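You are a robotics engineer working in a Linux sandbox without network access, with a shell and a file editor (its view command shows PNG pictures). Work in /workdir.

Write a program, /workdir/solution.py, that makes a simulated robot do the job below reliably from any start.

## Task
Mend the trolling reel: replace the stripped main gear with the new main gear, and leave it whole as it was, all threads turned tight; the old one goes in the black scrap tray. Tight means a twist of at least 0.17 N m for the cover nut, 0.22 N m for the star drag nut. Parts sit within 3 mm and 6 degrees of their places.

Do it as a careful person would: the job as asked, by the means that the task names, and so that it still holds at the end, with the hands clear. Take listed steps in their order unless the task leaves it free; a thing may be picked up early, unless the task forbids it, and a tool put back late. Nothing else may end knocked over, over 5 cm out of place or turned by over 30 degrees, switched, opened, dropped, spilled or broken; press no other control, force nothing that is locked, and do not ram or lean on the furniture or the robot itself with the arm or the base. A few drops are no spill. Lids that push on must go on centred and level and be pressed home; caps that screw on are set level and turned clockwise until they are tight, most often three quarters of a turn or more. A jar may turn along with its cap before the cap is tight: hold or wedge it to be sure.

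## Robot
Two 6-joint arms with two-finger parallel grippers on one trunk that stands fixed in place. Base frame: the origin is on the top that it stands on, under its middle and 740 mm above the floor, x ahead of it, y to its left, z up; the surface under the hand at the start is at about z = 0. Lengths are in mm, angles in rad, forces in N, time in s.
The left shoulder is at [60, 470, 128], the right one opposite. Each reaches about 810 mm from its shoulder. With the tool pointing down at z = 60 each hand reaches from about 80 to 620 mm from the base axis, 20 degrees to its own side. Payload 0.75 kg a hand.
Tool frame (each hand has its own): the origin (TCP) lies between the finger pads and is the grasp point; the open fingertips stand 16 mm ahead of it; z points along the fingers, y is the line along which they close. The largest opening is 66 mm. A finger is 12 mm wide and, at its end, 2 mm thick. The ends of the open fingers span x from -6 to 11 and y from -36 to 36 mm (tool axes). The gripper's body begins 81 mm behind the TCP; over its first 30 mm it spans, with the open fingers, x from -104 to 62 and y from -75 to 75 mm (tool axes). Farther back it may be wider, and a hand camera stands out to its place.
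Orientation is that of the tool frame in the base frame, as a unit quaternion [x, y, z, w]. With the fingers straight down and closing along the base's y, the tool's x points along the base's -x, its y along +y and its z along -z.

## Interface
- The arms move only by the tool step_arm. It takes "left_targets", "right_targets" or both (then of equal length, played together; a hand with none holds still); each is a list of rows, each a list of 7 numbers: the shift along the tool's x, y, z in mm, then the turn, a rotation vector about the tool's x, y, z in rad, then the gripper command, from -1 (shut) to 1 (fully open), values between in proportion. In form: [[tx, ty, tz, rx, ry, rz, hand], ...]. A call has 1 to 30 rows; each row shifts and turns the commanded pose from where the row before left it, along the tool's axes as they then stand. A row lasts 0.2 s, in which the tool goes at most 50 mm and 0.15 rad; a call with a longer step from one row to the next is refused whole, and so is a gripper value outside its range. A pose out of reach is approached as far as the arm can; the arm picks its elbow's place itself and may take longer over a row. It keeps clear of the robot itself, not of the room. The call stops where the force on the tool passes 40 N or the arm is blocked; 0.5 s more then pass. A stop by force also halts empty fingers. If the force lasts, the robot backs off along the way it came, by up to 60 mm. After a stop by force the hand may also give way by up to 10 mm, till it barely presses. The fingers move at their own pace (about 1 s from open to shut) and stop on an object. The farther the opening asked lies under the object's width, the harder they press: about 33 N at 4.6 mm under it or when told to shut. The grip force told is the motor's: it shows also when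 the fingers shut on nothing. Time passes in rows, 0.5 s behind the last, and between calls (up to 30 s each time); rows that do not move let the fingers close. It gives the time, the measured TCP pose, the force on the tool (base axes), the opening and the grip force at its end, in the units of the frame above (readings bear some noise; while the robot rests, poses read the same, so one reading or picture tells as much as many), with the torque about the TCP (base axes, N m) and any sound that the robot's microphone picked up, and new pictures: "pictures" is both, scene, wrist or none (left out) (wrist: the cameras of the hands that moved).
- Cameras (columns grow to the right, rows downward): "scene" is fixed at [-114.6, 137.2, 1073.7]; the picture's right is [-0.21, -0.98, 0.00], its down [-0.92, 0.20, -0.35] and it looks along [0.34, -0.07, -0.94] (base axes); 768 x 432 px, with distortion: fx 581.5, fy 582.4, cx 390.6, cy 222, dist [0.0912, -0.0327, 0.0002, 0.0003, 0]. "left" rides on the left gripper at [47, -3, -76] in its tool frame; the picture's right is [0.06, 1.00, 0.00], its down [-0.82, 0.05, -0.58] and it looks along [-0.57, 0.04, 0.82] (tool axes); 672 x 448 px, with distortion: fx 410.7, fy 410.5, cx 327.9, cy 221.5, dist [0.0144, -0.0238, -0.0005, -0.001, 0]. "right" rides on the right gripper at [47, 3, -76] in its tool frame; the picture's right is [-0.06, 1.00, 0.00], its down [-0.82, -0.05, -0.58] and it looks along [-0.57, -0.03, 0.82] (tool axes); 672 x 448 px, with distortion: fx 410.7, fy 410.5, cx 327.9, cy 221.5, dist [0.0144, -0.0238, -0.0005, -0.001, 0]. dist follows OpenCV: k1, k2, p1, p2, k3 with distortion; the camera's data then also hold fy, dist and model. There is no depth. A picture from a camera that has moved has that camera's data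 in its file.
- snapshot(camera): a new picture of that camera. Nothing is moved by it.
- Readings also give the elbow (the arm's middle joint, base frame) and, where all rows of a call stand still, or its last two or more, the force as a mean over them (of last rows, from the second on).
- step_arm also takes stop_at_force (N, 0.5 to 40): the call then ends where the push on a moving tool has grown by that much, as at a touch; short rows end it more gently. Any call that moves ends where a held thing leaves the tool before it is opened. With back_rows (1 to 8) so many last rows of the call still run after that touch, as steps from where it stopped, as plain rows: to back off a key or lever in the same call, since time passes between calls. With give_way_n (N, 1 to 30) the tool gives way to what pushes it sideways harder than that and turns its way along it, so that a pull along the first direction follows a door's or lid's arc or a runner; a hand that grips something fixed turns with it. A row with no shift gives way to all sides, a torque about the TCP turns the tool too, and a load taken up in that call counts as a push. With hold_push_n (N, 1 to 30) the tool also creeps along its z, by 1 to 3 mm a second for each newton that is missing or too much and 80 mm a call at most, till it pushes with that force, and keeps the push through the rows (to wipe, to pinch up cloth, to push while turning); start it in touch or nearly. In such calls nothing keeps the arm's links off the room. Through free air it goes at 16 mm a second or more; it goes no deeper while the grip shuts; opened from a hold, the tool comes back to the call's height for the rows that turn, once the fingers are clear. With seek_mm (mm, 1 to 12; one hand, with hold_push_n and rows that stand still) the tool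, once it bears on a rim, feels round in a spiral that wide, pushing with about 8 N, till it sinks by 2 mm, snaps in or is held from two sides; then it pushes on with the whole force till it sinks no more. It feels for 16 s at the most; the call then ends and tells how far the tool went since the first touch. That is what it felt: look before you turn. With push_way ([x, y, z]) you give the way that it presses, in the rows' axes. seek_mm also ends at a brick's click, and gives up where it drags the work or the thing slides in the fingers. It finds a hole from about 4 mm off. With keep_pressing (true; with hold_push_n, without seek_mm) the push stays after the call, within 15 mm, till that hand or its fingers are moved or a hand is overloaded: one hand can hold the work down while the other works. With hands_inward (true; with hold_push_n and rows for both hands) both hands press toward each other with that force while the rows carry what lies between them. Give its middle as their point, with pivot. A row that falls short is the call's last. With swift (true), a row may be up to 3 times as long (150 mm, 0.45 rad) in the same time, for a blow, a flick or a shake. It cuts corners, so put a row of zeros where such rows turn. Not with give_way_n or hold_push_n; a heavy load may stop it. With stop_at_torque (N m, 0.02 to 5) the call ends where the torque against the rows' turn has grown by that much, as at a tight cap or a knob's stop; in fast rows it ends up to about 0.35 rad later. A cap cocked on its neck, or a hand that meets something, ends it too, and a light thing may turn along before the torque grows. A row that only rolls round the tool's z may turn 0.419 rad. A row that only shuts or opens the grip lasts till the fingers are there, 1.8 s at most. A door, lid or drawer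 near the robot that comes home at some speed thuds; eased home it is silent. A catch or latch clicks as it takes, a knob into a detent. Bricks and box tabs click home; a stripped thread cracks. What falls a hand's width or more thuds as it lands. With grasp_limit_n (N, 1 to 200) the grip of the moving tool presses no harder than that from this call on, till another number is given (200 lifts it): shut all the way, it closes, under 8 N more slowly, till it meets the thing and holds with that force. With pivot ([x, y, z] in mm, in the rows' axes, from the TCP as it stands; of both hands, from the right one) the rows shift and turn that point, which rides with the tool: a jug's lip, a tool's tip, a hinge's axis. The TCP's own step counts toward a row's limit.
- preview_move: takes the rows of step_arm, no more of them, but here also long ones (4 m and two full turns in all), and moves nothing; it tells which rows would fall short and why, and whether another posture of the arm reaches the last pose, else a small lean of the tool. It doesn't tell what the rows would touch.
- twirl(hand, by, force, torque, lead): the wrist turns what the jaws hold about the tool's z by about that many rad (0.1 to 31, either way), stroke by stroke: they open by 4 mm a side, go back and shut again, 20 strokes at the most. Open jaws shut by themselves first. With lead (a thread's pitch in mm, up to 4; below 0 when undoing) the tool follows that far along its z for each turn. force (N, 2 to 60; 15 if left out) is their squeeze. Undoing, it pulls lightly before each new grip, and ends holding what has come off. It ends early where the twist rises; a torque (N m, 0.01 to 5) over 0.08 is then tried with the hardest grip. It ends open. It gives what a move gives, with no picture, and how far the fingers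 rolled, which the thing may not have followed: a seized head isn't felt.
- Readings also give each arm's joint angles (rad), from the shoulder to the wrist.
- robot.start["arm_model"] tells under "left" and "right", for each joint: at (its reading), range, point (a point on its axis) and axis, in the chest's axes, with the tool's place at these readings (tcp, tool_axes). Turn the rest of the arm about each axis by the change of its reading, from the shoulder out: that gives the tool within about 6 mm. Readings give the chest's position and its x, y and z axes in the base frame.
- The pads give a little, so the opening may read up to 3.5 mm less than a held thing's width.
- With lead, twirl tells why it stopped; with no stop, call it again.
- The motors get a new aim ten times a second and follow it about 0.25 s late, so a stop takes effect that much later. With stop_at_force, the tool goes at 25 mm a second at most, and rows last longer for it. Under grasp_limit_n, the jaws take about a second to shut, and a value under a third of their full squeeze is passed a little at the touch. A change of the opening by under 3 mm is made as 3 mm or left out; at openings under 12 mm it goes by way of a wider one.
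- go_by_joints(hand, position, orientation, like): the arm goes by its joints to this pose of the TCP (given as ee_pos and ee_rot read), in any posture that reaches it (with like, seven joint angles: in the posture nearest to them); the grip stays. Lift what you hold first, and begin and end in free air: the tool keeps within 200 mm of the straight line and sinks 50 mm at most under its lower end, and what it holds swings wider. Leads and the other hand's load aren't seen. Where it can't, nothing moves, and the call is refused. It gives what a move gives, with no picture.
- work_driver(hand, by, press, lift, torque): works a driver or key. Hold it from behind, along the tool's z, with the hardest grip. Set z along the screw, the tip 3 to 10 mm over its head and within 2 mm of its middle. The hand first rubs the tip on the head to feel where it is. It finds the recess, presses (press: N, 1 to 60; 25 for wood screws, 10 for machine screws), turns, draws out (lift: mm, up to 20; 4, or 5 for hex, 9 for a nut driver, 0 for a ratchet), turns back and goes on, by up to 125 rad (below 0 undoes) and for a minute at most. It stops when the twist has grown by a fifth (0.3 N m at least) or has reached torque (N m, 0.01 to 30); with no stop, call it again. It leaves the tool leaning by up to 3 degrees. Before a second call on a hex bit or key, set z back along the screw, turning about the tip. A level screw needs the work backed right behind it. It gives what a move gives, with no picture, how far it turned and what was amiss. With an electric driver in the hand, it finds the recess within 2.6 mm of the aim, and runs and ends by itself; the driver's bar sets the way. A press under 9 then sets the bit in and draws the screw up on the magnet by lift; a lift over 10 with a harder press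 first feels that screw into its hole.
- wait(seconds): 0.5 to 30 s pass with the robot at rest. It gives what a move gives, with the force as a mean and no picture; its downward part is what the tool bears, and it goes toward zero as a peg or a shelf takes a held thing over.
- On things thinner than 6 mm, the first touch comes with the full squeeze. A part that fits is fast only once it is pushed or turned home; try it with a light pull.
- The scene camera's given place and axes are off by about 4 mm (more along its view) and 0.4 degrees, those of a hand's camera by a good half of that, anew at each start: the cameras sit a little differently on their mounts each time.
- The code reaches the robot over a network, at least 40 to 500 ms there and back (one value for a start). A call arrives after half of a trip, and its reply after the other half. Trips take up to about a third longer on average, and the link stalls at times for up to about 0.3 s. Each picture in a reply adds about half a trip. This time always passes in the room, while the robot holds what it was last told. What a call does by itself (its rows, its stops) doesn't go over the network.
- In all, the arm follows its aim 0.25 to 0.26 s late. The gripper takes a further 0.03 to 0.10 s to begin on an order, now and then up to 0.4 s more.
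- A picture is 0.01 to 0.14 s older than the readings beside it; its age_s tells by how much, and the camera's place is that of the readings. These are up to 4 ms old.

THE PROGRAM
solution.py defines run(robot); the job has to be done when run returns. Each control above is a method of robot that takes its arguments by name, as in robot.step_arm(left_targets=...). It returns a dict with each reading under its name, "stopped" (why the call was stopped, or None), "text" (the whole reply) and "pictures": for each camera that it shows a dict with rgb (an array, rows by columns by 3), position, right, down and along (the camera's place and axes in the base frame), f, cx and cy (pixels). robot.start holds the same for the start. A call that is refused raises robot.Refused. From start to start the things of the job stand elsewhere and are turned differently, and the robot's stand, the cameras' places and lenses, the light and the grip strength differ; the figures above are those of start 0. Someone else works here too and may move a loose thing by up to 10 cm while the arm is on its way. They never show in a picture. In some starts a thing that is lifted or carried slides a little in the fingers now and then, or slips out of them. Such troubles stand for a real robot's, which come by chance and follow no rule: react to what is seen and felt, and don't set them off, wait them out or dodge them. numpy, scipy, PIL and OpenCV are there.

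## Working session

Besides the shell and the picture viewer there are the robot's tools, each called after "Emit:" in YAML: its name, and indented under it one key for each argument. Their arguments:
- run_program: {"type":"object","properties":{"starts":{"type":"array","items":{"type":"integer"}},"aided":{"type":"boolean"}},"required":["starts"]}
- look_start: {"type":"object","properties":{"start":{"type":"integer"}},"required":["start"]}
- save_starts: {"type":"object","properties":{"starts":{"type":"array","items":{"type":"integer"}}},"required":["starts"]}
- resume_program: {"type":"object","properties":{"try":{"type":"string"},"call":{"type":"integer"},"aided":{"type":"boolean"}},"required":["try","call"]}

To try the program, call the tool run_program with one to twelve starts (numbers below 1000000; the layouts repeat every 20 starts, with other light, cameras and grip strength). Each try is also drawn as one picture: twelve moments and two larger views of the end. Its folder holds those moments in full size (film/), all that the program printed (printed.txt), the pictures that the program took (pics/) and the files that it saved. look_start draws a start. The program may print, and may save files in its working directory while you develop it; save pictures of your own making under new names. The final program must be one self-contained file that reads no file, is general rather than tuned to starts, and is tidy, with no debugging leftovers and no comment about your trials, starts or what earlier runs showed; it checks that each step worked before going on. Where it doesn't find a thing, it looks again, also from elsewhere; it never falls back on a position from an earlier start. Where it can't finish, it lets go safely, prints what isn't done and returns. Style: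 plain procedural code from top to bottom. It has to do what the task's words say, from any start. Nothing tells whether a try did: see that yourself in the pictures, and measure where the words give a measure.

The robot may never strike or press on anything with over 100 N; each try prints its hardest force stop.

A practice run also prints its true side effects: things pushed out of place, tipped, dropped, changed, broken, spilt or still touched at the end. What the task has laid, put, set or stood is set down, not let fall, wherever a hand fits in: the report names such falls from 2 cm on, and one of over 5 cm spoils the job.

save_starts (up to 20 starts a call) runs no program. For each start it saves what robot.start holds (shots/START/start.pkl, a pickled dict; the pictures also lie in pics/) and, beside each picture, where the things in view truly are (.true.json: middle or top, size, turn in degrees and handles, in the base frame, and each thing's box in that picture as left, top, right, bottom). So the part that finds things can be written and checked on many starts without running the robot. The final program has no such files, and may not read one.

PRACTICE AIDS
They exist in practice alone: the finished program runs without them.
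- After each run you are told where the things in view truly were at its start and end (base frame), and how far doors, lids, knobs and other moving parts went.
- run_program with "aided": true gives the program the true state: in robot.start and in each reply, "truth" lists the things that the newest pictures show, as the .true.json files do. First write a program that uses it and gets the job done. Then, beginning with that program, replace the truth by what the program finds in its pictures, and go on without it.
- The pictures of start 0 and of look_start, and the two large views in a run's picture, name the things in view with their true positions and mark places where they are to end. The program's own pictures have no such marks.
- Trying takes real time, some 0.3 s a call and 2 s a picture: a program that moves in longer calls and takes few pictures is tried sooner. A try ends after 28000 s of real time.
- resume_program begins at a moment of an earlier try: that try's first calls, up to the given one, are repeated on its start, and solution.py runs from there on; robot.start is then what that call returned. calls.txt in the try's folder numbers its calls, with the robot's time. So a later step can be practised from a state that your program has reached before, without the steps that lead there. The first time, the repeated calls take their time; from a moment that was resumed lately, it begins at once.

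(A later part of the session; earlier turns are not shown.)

View /workdir/v/scenes0.png

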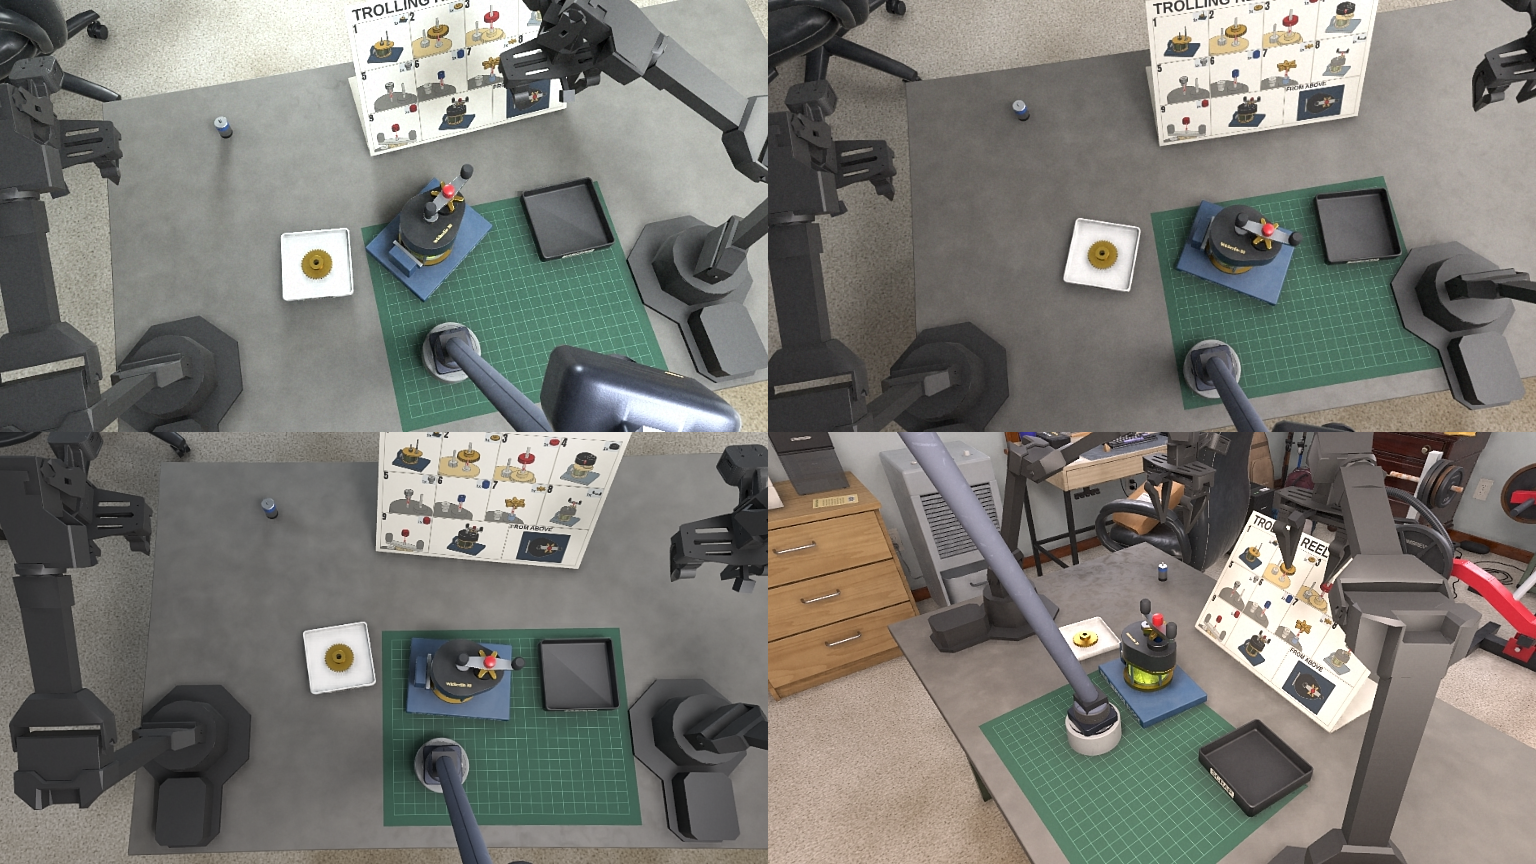

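View /workdir/v/scenes4.png

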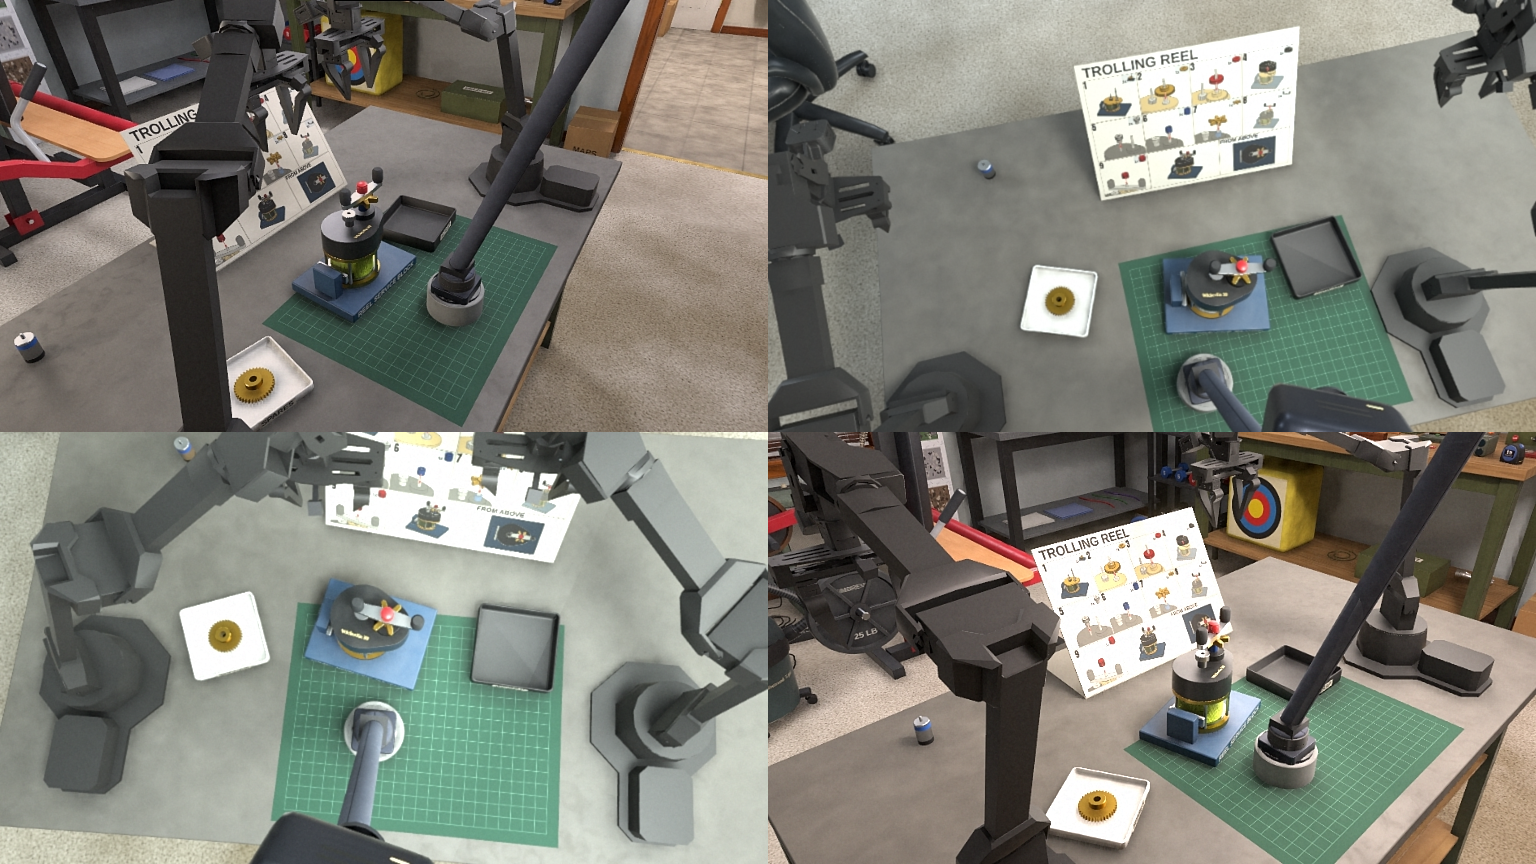

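View /workdir/v/scenes16.png

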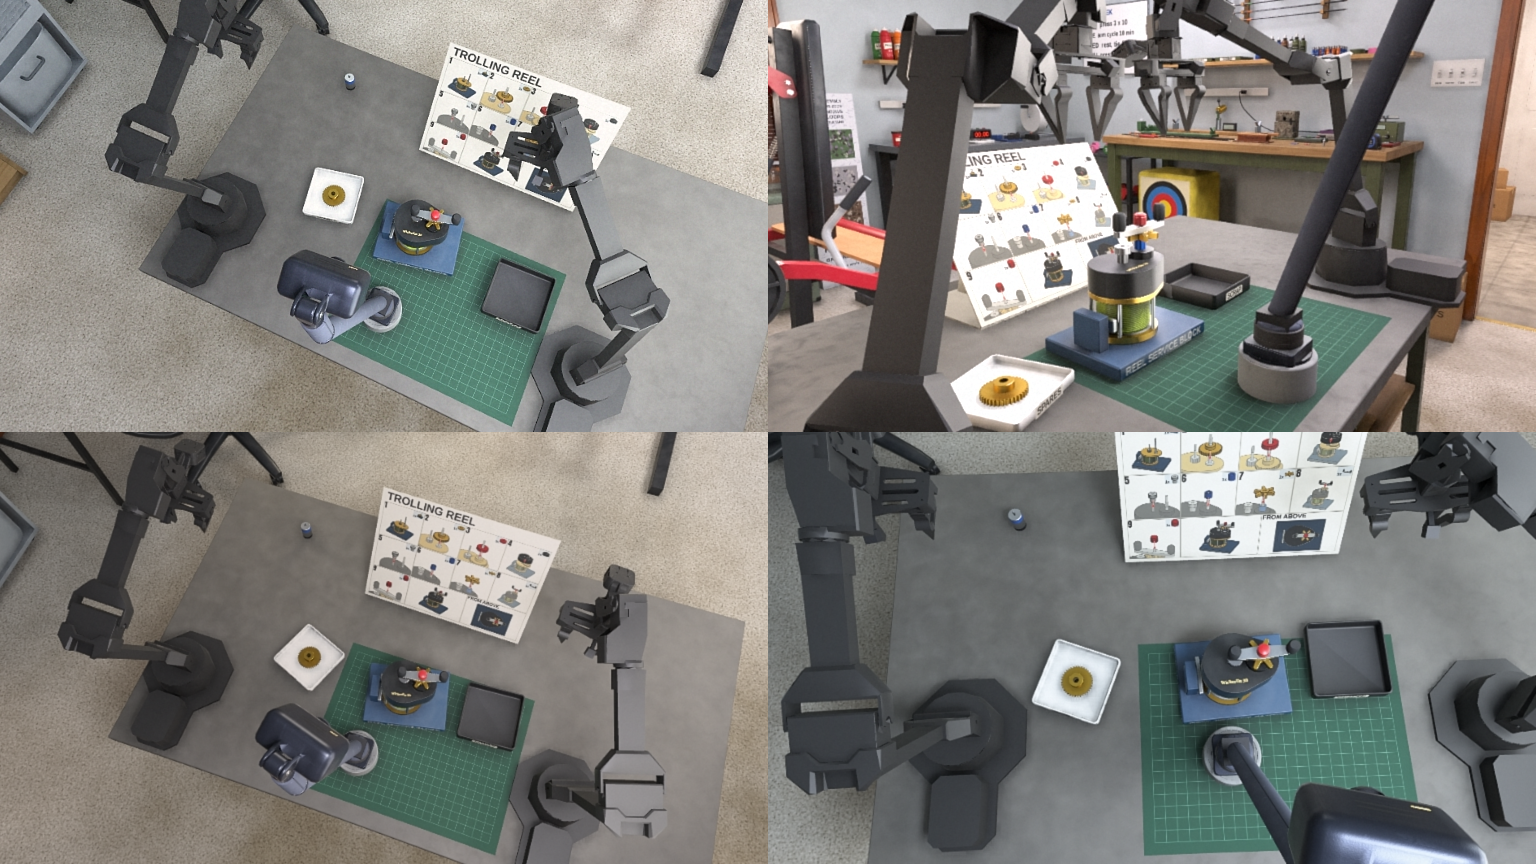

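```bash
cd /workdir; python3 -c "
import cv2,numpy as np
ims=[cv2.imread(f'shots/{s}/pics/000_{c}.png') for s,c in [(3,'left'),(4,'left'),(11,'left'),(17,'right')]]
ims=[cv2.rotate(i,cv2.ROTATE_180) for i in ims]
cv2.imwrite(f'v/a.png',np.vstack([np.hstack(ims[:2]),np.hstack(ims[2:])]))
"
```

```text
(no output)
```

View /workdir/v/a.png

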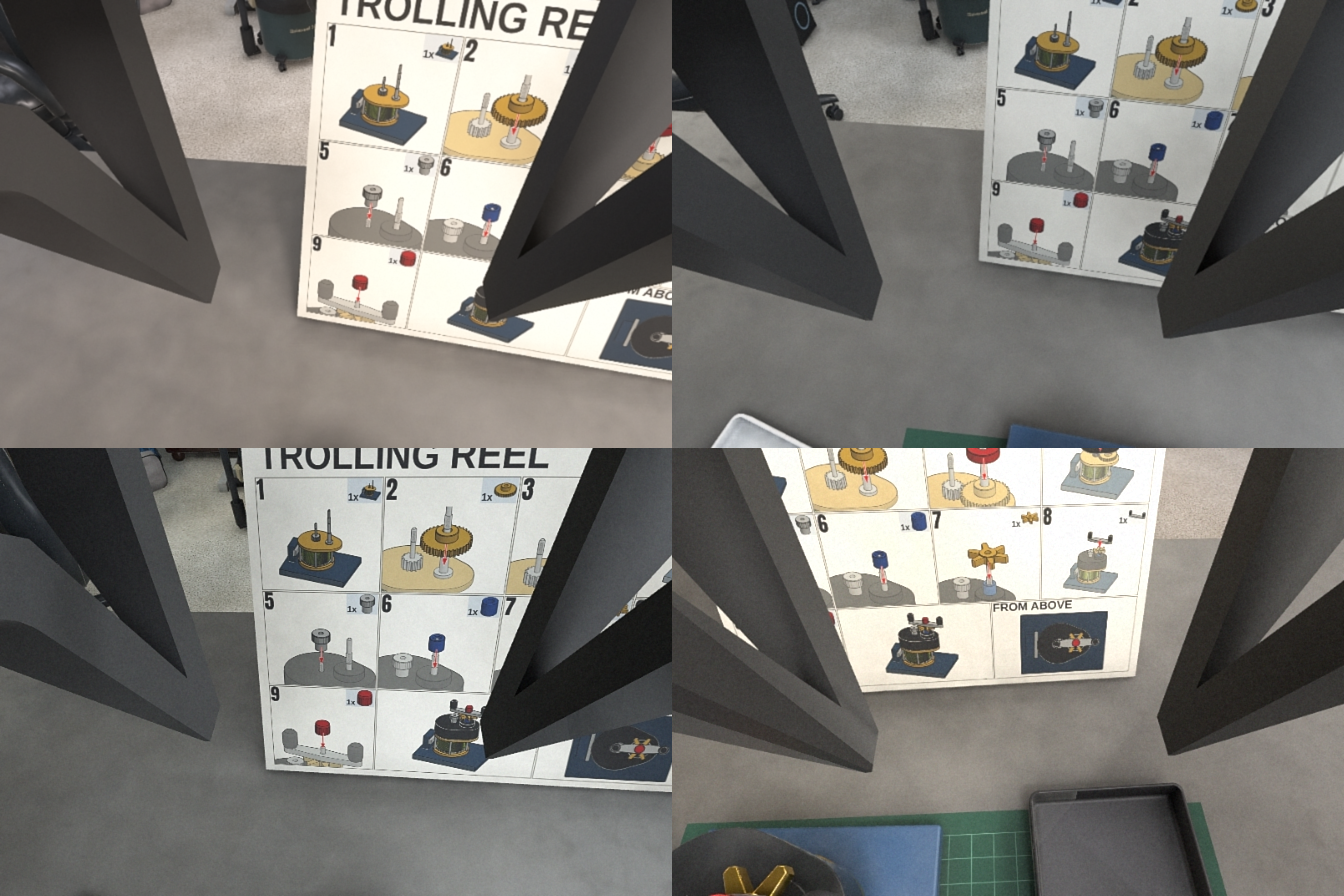

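```bash
cd /workdir; mkdir -p dev; cat > dev/lib0.py <<'EOF'
import numpy as np, cv2, time, os, pickle
from scipy.spatial.transform import Rotation as Rot
np.set_printoptions(precision=2, suppress=True, linewidth=160)

def pose(r, h):
    T = np.eye(4); T[:3,:3] = Rot.from_quat(r[h+'_ee_rot']).as_matrix(); T[:3,3] = r[h+'_ee_pos']; return T
def down(p, yaw=0.0, pitch=0.0):
    T = np.eye(4)
    T[:3,:3] = Rot.from_euler('z', yaw, degrees=True).as_matrix() @ Rot.from_euler('y', pitch, degrees=True).as_matrix() @ np.diag([-1.,1,-1]); T[:3,3] = p; return T
def rows_between(A, B, g, step=30., rstep=0.12, n=None):
    rv = Rot.from_matrix(A[:3,:3].T @ B[:3,:3]).as_rotvec(); d = B[:3,3]-A[:3,3]
    if n is None: n = max(1, int(np.ceil(np.linalg.norm(d)/step)), int(np.ceil(np.linalg.norm(rv)/rstep)))
    rows=[]; R = A[:3,:3]
    for i in range(n):
        rows.append([float(v) for v in (*(R.T@d/n), *(rv/n), g)]); R = R @ Rot.from_rotvec(rv/n).as_matrix()
    return rows
def show(tag, r, h, C=None):
    T = pose(r,h)
    s = f"{tag} t={r['clock']} pos={T[:3,3]} F={r[h+'_wrist_force']} M={r[h+'_wrist_torque']} w={r[h+'_grip_width']} gf={r[h+'_finger_force']} stop={r['stopped']}"
    if C is not None: s += f" err={T[:3,3]-C[:3,3]} rerr={np.degrees(Rot.from_matrix(T[:3,:3]@C[:3,:3].T).as_rotvec())}"
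    print(s)
EOF
cat > dev/e1.py <<'EOF'
def run(robot):
    print(os.getcwd(), os.listdir('.'), [a for a in dir(robot) if not a.startswith('_')])
    r = robot.start
    tr = {t['name']:t for t in r['truth'] if 'centre' in t}
    print(r['truth'])
    c = np.array(tr['crank cap']['centre'])
    h='right'
    C = pose(r,h)
    for i,(dp,yaw,pitch) in enumerate([((-60,0,150),0,0),((-30,0,80),0,0),((0,0,45),0,0),((0,0,45),45,0),((0,0,45),90,0),((0,-60,60),90,0),((0,-90,0),90,-30),((0,-90,0),90,-30),((0,0,100),90,35),((0,0,100),0,35)]):
        B = down(c+dp,yaw,pitch)
        rows = rows_between(C,B,1)
        t0=time.time()
        r = robot.step_arm(**{h+'_targets':rows}, pictures='both' if i%3==0 else 'wrist')
        C = B
        show(i,r,h,C); print(time.time()-t0)
        if i==0: print(r['text']); print(r.keys()); print(r['truth'])
EOF
cat dev/lib0.py dev/e1.py > solution.py
```

```text
(no output)
```

Emit:
run_program:
  starts: [0]
  aided: true

```text
start 0: the program ran to its end; ended at 19 s after 10 calls; force stops 0; side effects: none; picture: runs/002_start0/film.png
truly, at the start (base frame, mm): trolling reel middle [218.0, -14.0, 96.0], turned -55.0 degrees; new main gear middle [213.0, 205.0, 13.0], turned -97.0 degrees; side cover middle [219.0, -16.0, 117.0], turned -55.0 degrees; reel crank middle [236.0, -38.0, 187.0], turned -55.0 degrees; cover nut middle [213.0, -6.0, 142.0], turned -55.0 degrees; star drag nut middle [236.0, -38.0, 164.0], turned -55.0 degrees; crank cap middle [236.0, -38.0, 189.0], turned -55.0 degrees; black scrap tray top [200.0, -279.0, 4.0], turned -89.0 degrees; gear change leaflet middle [523.0, -143.0, 133.0], turned -87.0 degrees; black scrap tray middle [200.0, -279.0, 15.0], turned -89.0 degrees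; decoy motor middle [530.0, 340.0, 27.0], turned 102.0 degrees; white spares tray middle [213.0, 205.0, 8.0], turned -97.0 degrees
truly, at the end (base frame, mm): trolling reel middle [218.0, -14.0, 96.0], turned -55.0 degrees; new main gear middle [213.0, 205.0, 13.0], turned -97.0 degrees; side cover middle [219.0, -16.0, 117.0], turned -55.0 degrees; reel crank middle [236.0, -38.0, 187.0], turned -55.0 degrees; cover nut middle [213.0, -6.0, 142.0], turned -55.0 degrees; star drag nut middle [236.0, -38.0, 164.0], turned -55.0 degrees; crank cap middle [236.0, -38.0, 189.0], turned -55.0 degrees; black scrap tray top [200.0, -279.0, 4.0], turned -89.0 degrees; black scrap tray middle [200.0, -279.0, 15.0], turned -89.0 degrees; gear change leaflet middle [523.0, -143.0, 133.0], turned -87.0 degrees; white spares tray middle [213.0, 205.0, 8.0], turned -97.0 degrees; decoy motor middle [530.0, 340.0, 27.0], turned 102.0 degrees
0], 'yaw': -55.0, 'tilt': 0, 'foot_top_z': [130.0, 155.0]}, {'name': 'star drag nut', 'centre': [236.0, -38.0, 164.0], 'size': [56.0, 49.0, 12.0], 'yaw': -55.0, 'tilt': 0, 'foot_top_z': [158.0, 170.0]}, {'name': 'crank cap', 'centre': [236.0, -38.0, 189.0], 'size': [19.0, 19.0, 18.0], 'yaw': -55.0, 'tilt': 0, 'foot_top_z': [180.0, 198.0]}, {'name': 'black scrap tray', 'top': [200.0, -279.0, 4.0], 'size': [132.0, 132.0], 'yaw': -89.0}, {'name': 'decoy motor', 'centre': [530.0, 340.0, 27.0], 'size': [26.0, 26.0, 54.0], 'yaw': 102.0, 'tilt': 0, 'foot_top_z': [0.0, 54.0]}, {'name': 'black scrap tray', 'centre': [200.0, -279.0, 15.0], 'size': [140.0, 140.0, 30.0], 'yaw': -89.0, 'tilt': 0, 'foot_top_z': [0.0, 30.0]}, {'name': 'white spares tray', 'centre': [213.0, 205.0, 8.0], 'size': [130.0, 130.0, 16.0], 'yaw': -97.0, 'tilt': 0, 'foot_top_z':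 [0.0, 16.0]}, {'name': 'gear change leaflet', 'centre': [523.0, -143.0, 133.0], 'size': [420.0, 193.0, 265.0], 'yaw': -87.0, 'tilt': 0, 'foot_top_z': [0.0, 265.0]}]
1 t=3.7 pos=[211.4 -42.9 259.3] F=[4.7, 11.0, 4.6] M=[-0.22, 0.01, -0.04] w=65.9 gf=0.0 stop=None err=[ 5.4 -4.9 -9.7] rerr=[-1.26  0.   -0.11]
1.8389155864715576
2 t=5.1 pos=[241.1 -45.7 231.7] F=[2.4, 5.2, 2.9] M=[-0.24, 0.01, -0.03] w=65.9 gf=0.1 stop=None err=[ 5.1 -7.7 -2.3] rerr=[-0.46 -0.23 -0.23]
1.7544629573822021
3 t=7.4 pos=[241.  -45.9 229.9] F=[-0.4, -0.6, -0.2] M=[-0.11, 0.13, -0.01] w=65.9 gf=0.1 stop=None err=[ 5.  -7.9 -4.1] rerr=[-0.57 -0.11 -0.48]
3.015852212905884
4 t=9.9 pos=[241.2 -45.7 230. ] F=[1.0, 2.6, 0.4] M=[-0.18, 0.17, -0.02] w=65.9 gf=0.0 stop=None err=[ 5.2 -7.7 -4. ] rerr=[-0.49 -0.16 -0.16]
2.516728401184082
5 t=11.4 pos=[ 241.7 -102.6  241.2] F=[3.7, 8.1, 3.5] M=[-0.14, 0.09, -0.01] w=65.9 gf=0.1 stop=None err=[ 5.7 -4.6 -7.8] rerr=[-0.73 -0.08 -0.08]
1.8085827827453613
6 t=13.3 pos=[ 242.1 -134.5  184.7] F=[3.9, 4.8, 0.9] M=[-0.14, 0.04, 0.08] w=65.9 gf=0.1 stop=None err=[ 6.1 -6.5 -4.3] rerr=[-0.69 -0.06  0.23]
3.094491958618164
7 t=14.6 pos=[ 241.9 -134.5  184.5] F=[2.2, 5.3, 0.5] M=[-0.21, 0.11, 0.1] w=65.9 gf=0.0 stop=None err=[ 5.9 -6.5 -4.5] rerr=[-0.41 -0.1   0.06]
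1.7365736961364746
8 t=17.2 pos=[242.1 -71.5 260.5] F=[-4.3, -11.3, -6.1] M=[0.21, -0.01, 0.04] w=65.9 gf=0.1 stop=None err=[  6.1 -33.5 -28.5] rerr=[17.91 -0.31  0.1 ]
2.6493232250213623
9 t=18.7 pos=[240.  -70.9 257.6] F=[-2.1, -4.5, -1.2] M=[0.07, -0.06, 0.03] w=65.9 gf=0.0 stop=None err=[  4.  -32.9 -31.4] rerr=[ 13.73 -13.94  86.62]
2.0943922996520996
```

```bash
cd /workdir; ls -R runs/002_start0 | head -80; cut -c1-600 runs/002_start0/printed.txt | head -40; cat runs/002_start0/calls.txt | cut -c1-300
```

```text
runs/002_start0:
calls.txt
film
film.png
pics
printed.txt
solution.py

runs/002_start0/film:
00_0s.png
01_0s.png
02_2s.png
03_2s.png
04_7s.png
05_7s.png
06_13s.png
07_13s.png
08_19s.png
09_19s.png
10_19s.png
11_19s.png

runs/002_start0/pics:
000_left.json
000_left.png
000_right.json
000_right.png
000_scene.json
000_scene.png
001_right.json
001_right.png
001_scene.json
001_scene.png
002_right.json
002_right.png
003_right.json
003_right.png
004_right.json
004_right.png
004_scene.json
004_scene.png
005_right.json
005_right.png
006_right.json
006_right.png
007_right.json
007_right.png
007_scene.json
007_scene.png
008_right.json
008_right.png
009_right.json
009_right.png
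010_right.json
010_right.png
010_scene.json
010_scene.png
/workdir/runs/002_start0 ['.link', 'solution.py', 'printed.txt', 'pics'] ['Refused', 'start']
[{'name': 'trolling reel', 'centre': [218.0, -14.0, 96.0], 'size': [200.0, 150.0, 191.0], 'yaw': -55.0, 'tilt': 0, 'foot_top_z': [0.0, 191.0]}, {'name': 'new main gear', 'centre': [213.0, 205.0, 13.0], 'size': [56.0, 56.0, 18.0], 'yaw': -97.0, 'tilt': 0, 'foot_top_z': [4.0, 22.0]}, {'name': 'side cover', 'centre': [219.0, -16.0, 117.0], 'size': [128.0, 104.0, 50.0], 'yaw': -55.0, 'tilt': 0, 'foot_top_z': [92.0, 142.0]}, {'name': 'reel crank', 'centre': [236.0, -38.0, 187.0], 'size': [112.0, 22.0, 35.0], 'yaw': -55.0, 'tilt': 0, 'foot_top_z': [170.0, 205.0]}, {'name': 'cover nut', 'centre': [21
0 t=2.1 pos=[179.3 -45.8 337.4] F=[-2.1, -9.3, -6.3] M=[0.23, -0.02, 0.04] w=65.9 gf=0.0 stop=None err=[ 3.3 -7.8 -1.6] rerr=[-0.23 -0.34  0.46]
3.2154839038848877
clock: 2.1
left_ee_pos: [300.4, 469.9, 325.2]
left_ee_rot: [0.0, 1.0, 0.0, -0.005]
left_wrist_force: [-1.4, -0.1, -1.4]
left_wrist_torque: [0.02, -0.18, 0.01]
left_grip_width: 65.9
left_finger_force: 0.1
left_joint angles: [0.002, -0.335, 0.0, 1.587, 0.0, 1.901, 0.0]
left_elbow: [18.2, 469.9, 431.1]
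right_ee_pos: [179.3, -45.8, 337.4]
right_ee_rot: [-0.004, 1.0, -0.002, 0.003]
right_wrist_force: [-2.1, -9.3, -6.3]
right_wrist_torque: [0.23, -0.02, 0.04]
right_grip_width: 65.9
right_finger_force: 0.0
right_joint angles: [1.3, 0.508, 0.0, 0.435, -0.009, 2.199, 1.286]
right_elbow: [112.9, -279.0, 361.0]
right hand out of reach, approached as far as the arm can: row 7 (row 7: joint 5 at its end (1 is at the shoulder); short by 10.0 mm and 0.0 rad)
right joints allow a turn about the tool's z of: [1.745, -4.363]
chest position: [0.2, 0.1, 128.0]
chest axes: [[1.0, 0.0, 0.0], [0.0, 1.0, 0.0], [0.0, 0.0, 1.0]]
dict_keys(['stopped', 'text', 'clock', 'left_ee_pos', 'left_ee_rot', 'left_wrist_force', 'left_wrist_torque', 'left_grip_width', 'left_finger_force', 'left_joint angles', 'left_elbow', 'right_ee_pos', 'right_ee_rot', 'right_wrist_force', 'right_wrist_torque', 'right_grip_width', 'right_finger_force', 'right_joint angles', 'right_elbow', 'right hand out of reach, approached as far as the arm can', "right joints allow a turn about the tool's z of", 'chest position', 'chest axes', 'truth', 'pictures'])
[{'name': 'trolling reel', 'centre': [218.0, -14.0, 96.0], 'size': [200.0, 150.0, 191.0], 'yaw': -55.0, 'tilt': 0, 'foot_top_z': [0.0, 191.0]}, {'name': 'new main gear', 'centre': [213.0, 205.0, 13.0], 'size': [56.0, 56.0, 18.0], 'yaw': -97.0, 'tilt': 0, 'foot_top_z': [4.0, 22.0]}, {'name': 'side cover', 'centre': [219.0, -16.0, 117.0], 'size': [128.0, 104.0, 50.0], 'yaw': -55.0, 'tilt': 0, 'foot_top_z': [92.0, 142.0]}, {'name': 'spacer sleeve', 'centre': [236.0, -38.0, 150.0], 'size': [18.0, 18.0, 16.0], 'yaw': -55.0, 'tilt': 0, 'foot_top_z': [142.0, 158.0]}, {'name': 'reel crank', 'centre': 
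1 t=3.7 pos=[211.4 -42.9 259.3] F=[4.7, 11.0, 4.6] M=[-0.22, 0.01, -0.04] w=65.9 gf=0.0 stop=None err=[ 5.4 -4.9 -9.7] rerr=[-1.26  0.   -0.11]
1.8389155864715576
2 t=5.1 pos=[241.1 -45.7 231.7] F=[2.4, 5.2, 2.9] M=[-0.24, 0.01, -0.03] w=65.9 gf=0.1 stop=None err=[ 5.1 -7.7 -2.3] rerr=[-0.46 -0.23 -0.23]
1.7544629573822021
3 t=7.4 pos=[241.  -45.9 229.9] F=[-0.4, -0.6, -0.2] M=[-0.11, 0.13, -0.01] w=65.9 gf=0.1 stop=None err=[ 5.  -7.9 -4.1] rerr=[-0.57 -0.11 -0.48]
3.015852212905884
4 t=9.9 pos=[241.2 -45.7 230. ] F=[1.0, 2.6, 0.4] M=[-0.18, 0.17, -0.02] w=65.9 gf=0.0 stop=None err=[ 5.2 -7.7 -4. ] rerr=[-0.49 -0.16 -0.16]
2.516728401184082
5 t=11.4 pos=[ 241.7 -102.6  241.2] F=[3.7, 8.1, 3.5] M=[-0.14, 0.09, -0.01] w=65.9 gf=0.1 stop=None err=[ 5.7 -4.6 -7.8] rerr=[-0.73 -0.08 -0.08]
1.8085827827453613
6 t=13.3 pos=[ 242.1 -134.5  184.7] F=[3.9, 4.8, 0.9] M=[-0.14, 0.04, 0.08] w=65.9 gf=0.1 stop=None err=[ 6.1 -6.5 -4.3] rerr=[-0.69 -0.06  0.23]
3.094491958618164
7 t=14.6 pos=[ 241.9 -134.5  184.5] F=[2.2, 5.3, 0.5] M=[-0.21, 0.11, 0.1] w=65.9 gf=0.0 stop=None err=[ 5.9 -6.5 -4.5] rerr=[-0.41 -0.1   0.06]
1 2.1 s step_arm
2 3.7 s step_arm
3 5.1 s step_arm
4 7.4 s step_arm
5 9.9 s step_arm
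6 11.4 s step_arm
7 13.3 s step_arm
8 14.6 s step_arm
9 17.2 s step_arm
10 18.7 s step_arm
```

View /workdir/runs/002_start0/film.png

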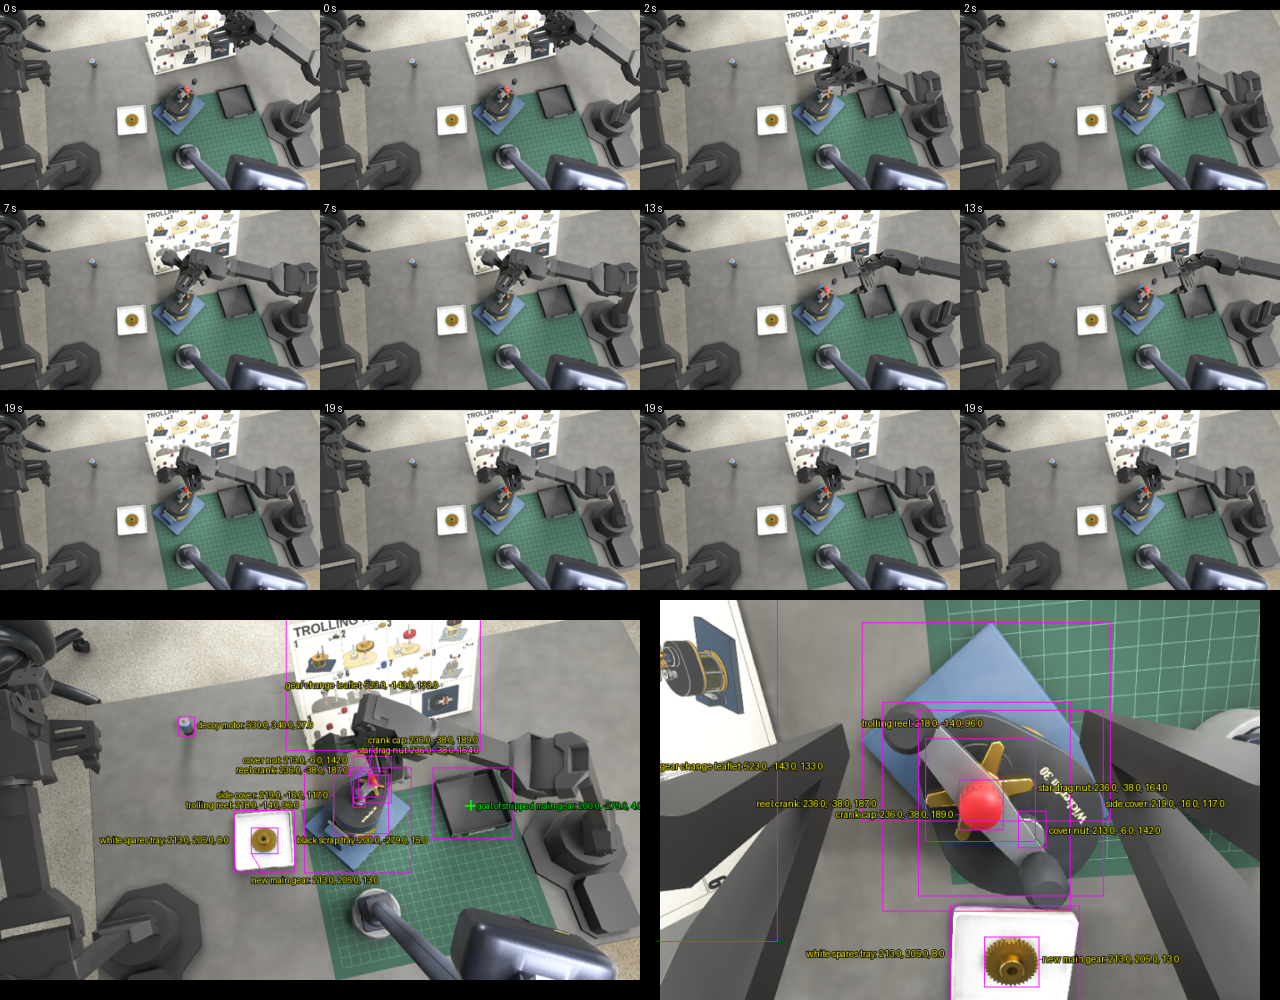

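```bash
cd /workdir; cat > dev/mont.py <<'EOF'
import sys,cv2,numpy as np
def mont(files,out,cols=2,rot=False,scale=1.0):
    ims=[]
    for f in files:
        i=cv2.imread(f) if isinstance(f,str) else f
        if rot: i=cv2.rotate(i,cv2.ROTATE_180)
        i=cv2.resize(i,None,fx=scale,fy=scale,interpolation=cv2.INTER_AREA if scale<1 else cv2.INTER_CUBIC)
        if isinstance(f,str): cv2.putText(i,f.split('/')[-1][:-4],(4,14),0,0.5,(0,255,255),1)
        ims.append(i)
    H=max(i.shape[0] for i in ims);W=max(i.shape[1] for i in ims)
    ims=[cv2.copyMakeBorder(i,0,H-i.shape[0],0,W-i.shape[1],0) for i in ims]
    while len(ims)%cols: ims.append(np.zeros_like(ims[0]))
    cv2.imwrite(out,np.vstack([np.hstack(ims[k:k+cols]) for k in range(0,len(ims),cols)]))
if __name__=='__main__':
    import argparse
    p=argparse.ArgumentParser();p.add_argument('files',nargs='+');p.add_argument('-o',default='v/a.png');p.add_argument('-c',type=int,default=2);p.add_argument('-r',action='store_true');p.add_argument('-s',type=float,default=1)
    a=p.parse_args();mont(a.files,a.o,a.c,a.r,a.s)
EOF
python3 dev/mont.py runs/002_start0/pics/00{1,2,3,5,6,7}_right.png -r
```

```text
(no output)
```

View /workdir/v/a.png

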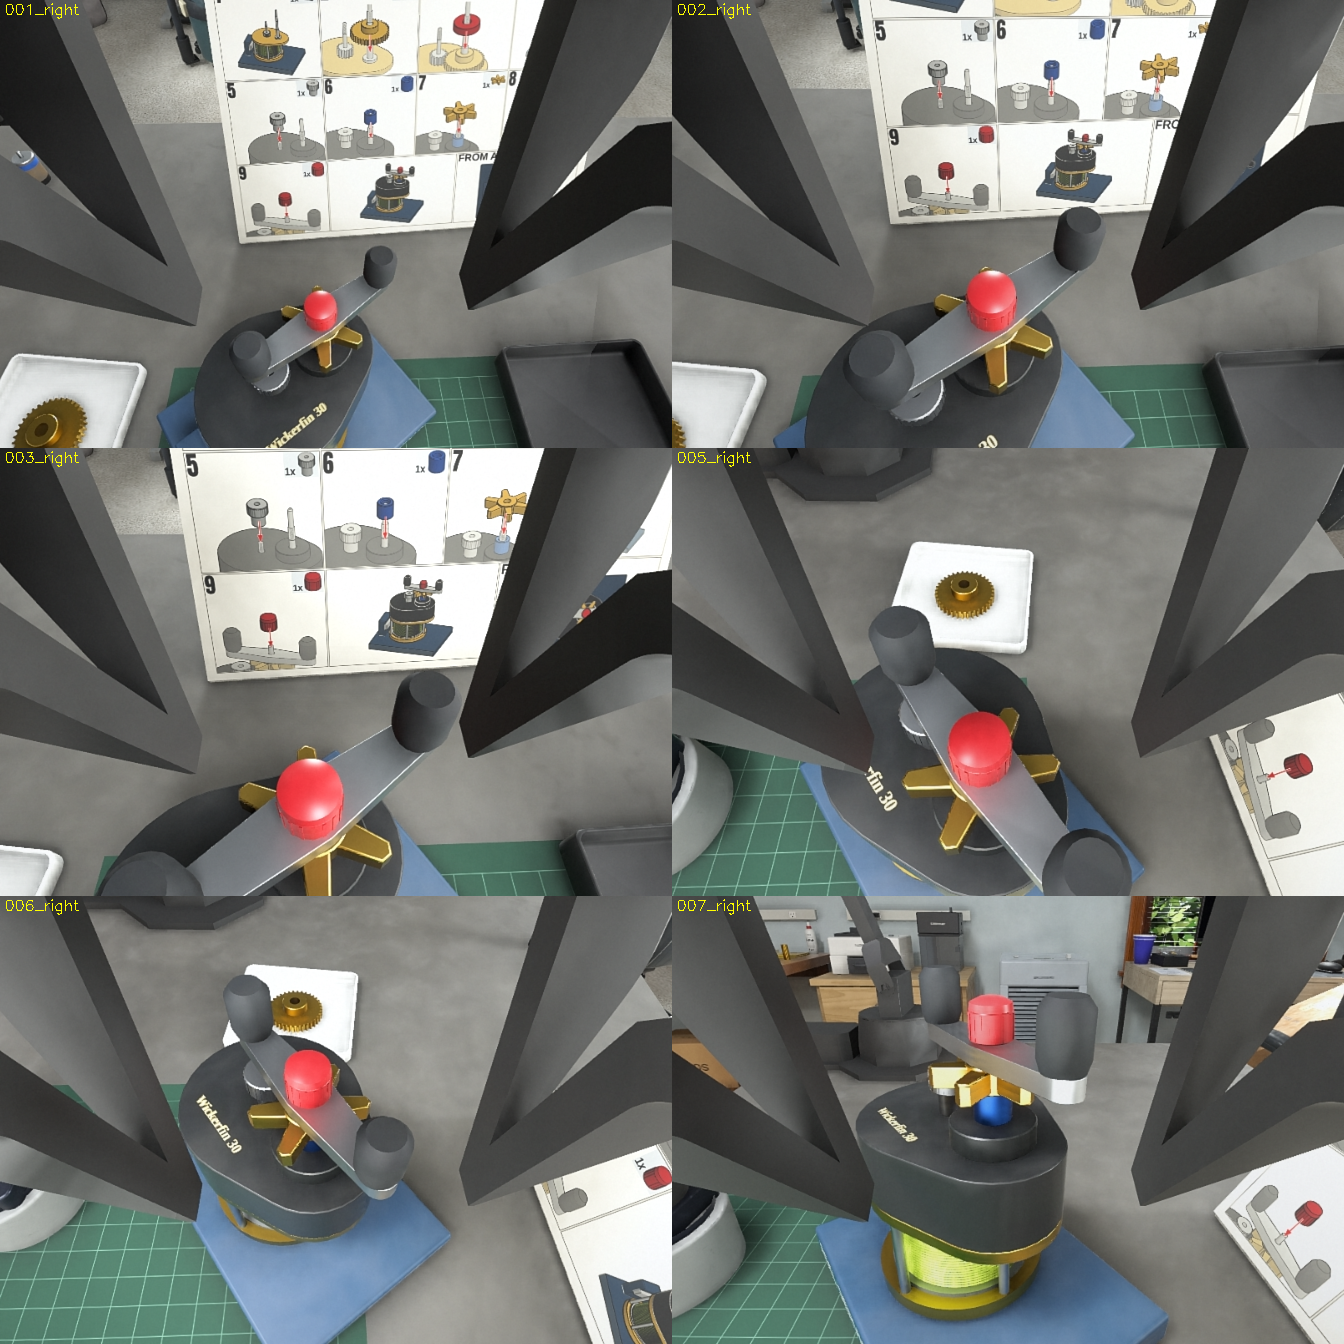

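```bash
cd /workdir; cat > dev/e2.py <<'EOF'
def run(robot):
    r = robot.start
    h='right'
    C = pose(r,h)
    def go(B,tag,n=None,extra=0,**k):
        nonlocal C,r
        rows = rows_between(C,B,1,n=n)+[[0,0,0,0,0,0,1]]*extra
        r = robot.step_arm(**{h+'_targets':rows}, **k); C=B.copy()
        show(tag,r,h,C); print('      ',r[h+'_joint angles'])
    def sh(d):
        B=C.copy(); B[:3,3]+=d; return B
    go(down((236,-38,250),40),'a')
    for i in range(3): go(C,'hold')
    r=robot.wait(seconds=3); show('wait',r,h,C)
    for ax in range(3):
        d=np.zeros(3); d[ax]=1
        for i in range(6): go(sh(d),f'+{ax}')
        for i in range(10): go(sh(-d),f'-{ax}')
        for i in range(2): go(sh(2*d),f'++{ax}')
    for i in range(3):
        go(sh([0,0,-20]),'down')
        go(sh([0,0,20]),'up')
    go(sh([0,0,-20]),'down',n=10)
    go(sh([0,0,20]),'up',n=10)
    go(sh([0,0,-20]),'down sf',stop_at_force=10)
    go(sh([0,0,20]),'up sf',stop_at_force=10)
    print(r['text'])
EOF
cat dev/lib0.py dev/e2.py > solution.py
```

```text
(no output)
```

Emit:
run_program:
  starts: [0]
  aided: true

```text
start 0: the program ran to its end; ended at 77 s after 69 calls; force stops 0; side effects: none; picture: runs/003_start0/film.png
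truly, at the start (base frame, mm): trolling reel middle [218.0, -14.0, 96.0], turned -55.0 degrees; new main gear middle [213.0, 205.0, 13.0], turned -97.0 degrees; side cover middle [219.0, -16.0, 117.0], turned -55.0 degrees; reel crank middle [236.0, -38.0, 187.0], turned -55.0 degrees; cover nut middle [213.0, -6.0, 142.0], turned -55.0 degrees; star drag nut middle [236.0, -38.0, 164.0], turned -55.0 degrees; crank cap middle [236.0, -38.0, 189.0], turned -55.0 degrees; black scrap tray top [200.0, -279.0, 4.0], turned -89.0 degrees; gear change leaflet middle [523.0, -143.0, 133.0], turned -87.0 degrees; black scrap tray middle [200.0, -279.0, 15.0], turned -89.0 degrees; decoy motor middle [530.0, 340.0, 27.0], turned 102.0 degrees; white spares tray middle [213.0, 205.0, 8.0], turned -97.0 degrees
truly, at the end (base frame, mm): trolling reel middle [218.0, -14.0, 96.0], turned -55.0 degrees; new main gear middle [213.0, 205.0, 13.0], turned -97.0 degrees; side cover middle [219.0, -16.0, 117.0], turned -55.0 degrees; reel crank middle [236.0, -38.0, 187.0], turned -55.0 degrees; cover nut middle [213.0, -6.0, 142.0], turned -55.0 degrees; star drag nut middle [236.0, -38.0, 164.0], turned -55.0 degrees; crank cap middle [236.0, -38.0, 189.0], turned -55.0 degrees; black scrap tray top [200.0, -279.0, 4.0], turned -89.0 degrees; gear change leaflet middle [523.0, -143.0, 133.0], turned -87.0 degrees; black scrap tray middle [200.0, -279.0, 15.0], turned -89.0 degrees; white spares tray middle [213.0, 205.0, 8.0], turned -97.0 degrees; decoy motor middle [530.0, 340.0, 27.0], turned 102.0 degrees
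] M=[-0.17, 0.08, 0.02] w=65.9 gf=0.1 stop=None err=[ 0.9  1.4 -6.9] rerr=[-1.38  0.11 -0.01]
       [1.185, 0.417, 0.0, 1.004, -0.005, 1.745, 0.485]
up t=65.8 pos=[236.3 -38.8 247.9] F=[-3.2, -5.9, -4.8] M=[0.2, -0.06, 0.02] w=65.9 gf=0.0 stop=None err=[ 0.3 -0.8 -2.1] rerr=[-0.69 -0.13 -0.01]
       [1.185, 0.417, 0.0, 0.92, -0.005, 1.813, 0.485]
down t=66.7 pos=[237.1 -36.5 222.8] F=[4.6, 11.2, 3.3] M=[-0.15, 0.1, -0.01] w=65.9 gf=0.1 stop=None err=[ 1.1  1.5 -7.2] rerr=[-1.31  0.25 -0.01]
       [1.185, 0.417, 0.0, 1.005, -0.005, 1.744, 0.485]
up t=67.7 pos=[236.3 -38.4 245.9] F=[-3.0, -5.1, -4.3] M=[0.15, -0.1, 0.01] w=65.9 gf=0.1 stop=None err=[ 0.3 -0.4 -4.1] rerr=[-0.69 -0.13 -0.01]
       [1.185, 0.417, 0.0, 0.929, -0.005, 1.806, 0.485]
down t=70.5 pos=[237.  -36.7 221.4] F=[4.1, 10.2, 4.3] M=[-0.16, 0.11, 0.02] w=65.9 gf=0.0 stop=None err=[ 1.   1.3 -8.6] rerr=[-1.27  0.15 -0.01]
       [1.185, 0.415, 0.0, 1.011, -0.005, 1.737, 0.485]
up t=73.3 pos=[236.4 -38.4 247.5] F=[-3.2, -7.2, -4.9] M=[0.19, -0.03, -0.02] w=65.9 gf=0.1 stop=None err=[ 0.4 -0.4 -2.5] rerr=[-0.39 -0.26 -0.01]
       [1.185, 0.415, 0.0, 0.925, -0.005, 1.808, 0.485]
down sf t=75.1 pos=[236.2 -37.2 227.7] F=[-0.3, -2.5, -3.3] M=[0.19, -0.12, 0.0] w=65.9 gf=0.1 stop=stopped in row 1 (right hand): the force on the tool changed by as much as was asked; the commanded pose now lies on the row's line, as far along as the tool got err=[ 0.2  0.8 -2.3] rerr=[-1.31  0.25  0.13]
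       [1.185, 0.415, 0.0, 0.991, -0.003, 1.756, 0.485]
up sf t=76.7 pos=[235.5 -39.4 253.4] F=[-3.5, -7.4, -4.7] M=[0.25, 0.0, 0.0] w=65.9 gf=0.1 stop=None err=[-0.5 -1.4  3.4] rerr=[-0.36 -0.01 -0.01]
       [1.185, 0.415, 0.0, 0.906, -0.003, 1.827, 0.485]
clock: 76.7
left_ee_pos: [300.4, 470.0, 325.1]
left_ee_rot: [-0.001, 1.0, 0.0, -0.007]
left_wrist_force: [0.3, 0.5, 0.3]
left_wrist_torque: [0.03, -0.03, 0.0]
left_grip_width: 65.9
left_finger_force: 0.0
left_joint angles: [0.0, -0.333, 0.0, 1.585, 0.0, 1.904, 0.0]
left_elbow: [18.2, 469.9, 431.1]
right_ee_pos: [235.5, -39.4, 253.4]
right_ee_rot: [-0.342, 0.94, -0.003, -0.001]
right_wrist_force: [-3.5, -7.4, -4.7]
right_wrist_torque: [0.25, 0.0, 0.0]
right_grip_width: 65.9
right_finger_force: 0.1
right_joint angles: [1.185, 0.415, 0.0, 0.906, -0.003, 1.827, 0.485]
right_elbow: [125.9, -307.2, 379.0]
right joints allow a turn about the tool's z of: [2.443, -3.491]
chest position: [0.2, 0.1, 128.0]
chest axes: [[1.0, 0.0, 0.0], [0.0, 1.0, 0.0], [0.0, 0.0, 1.0]]
```

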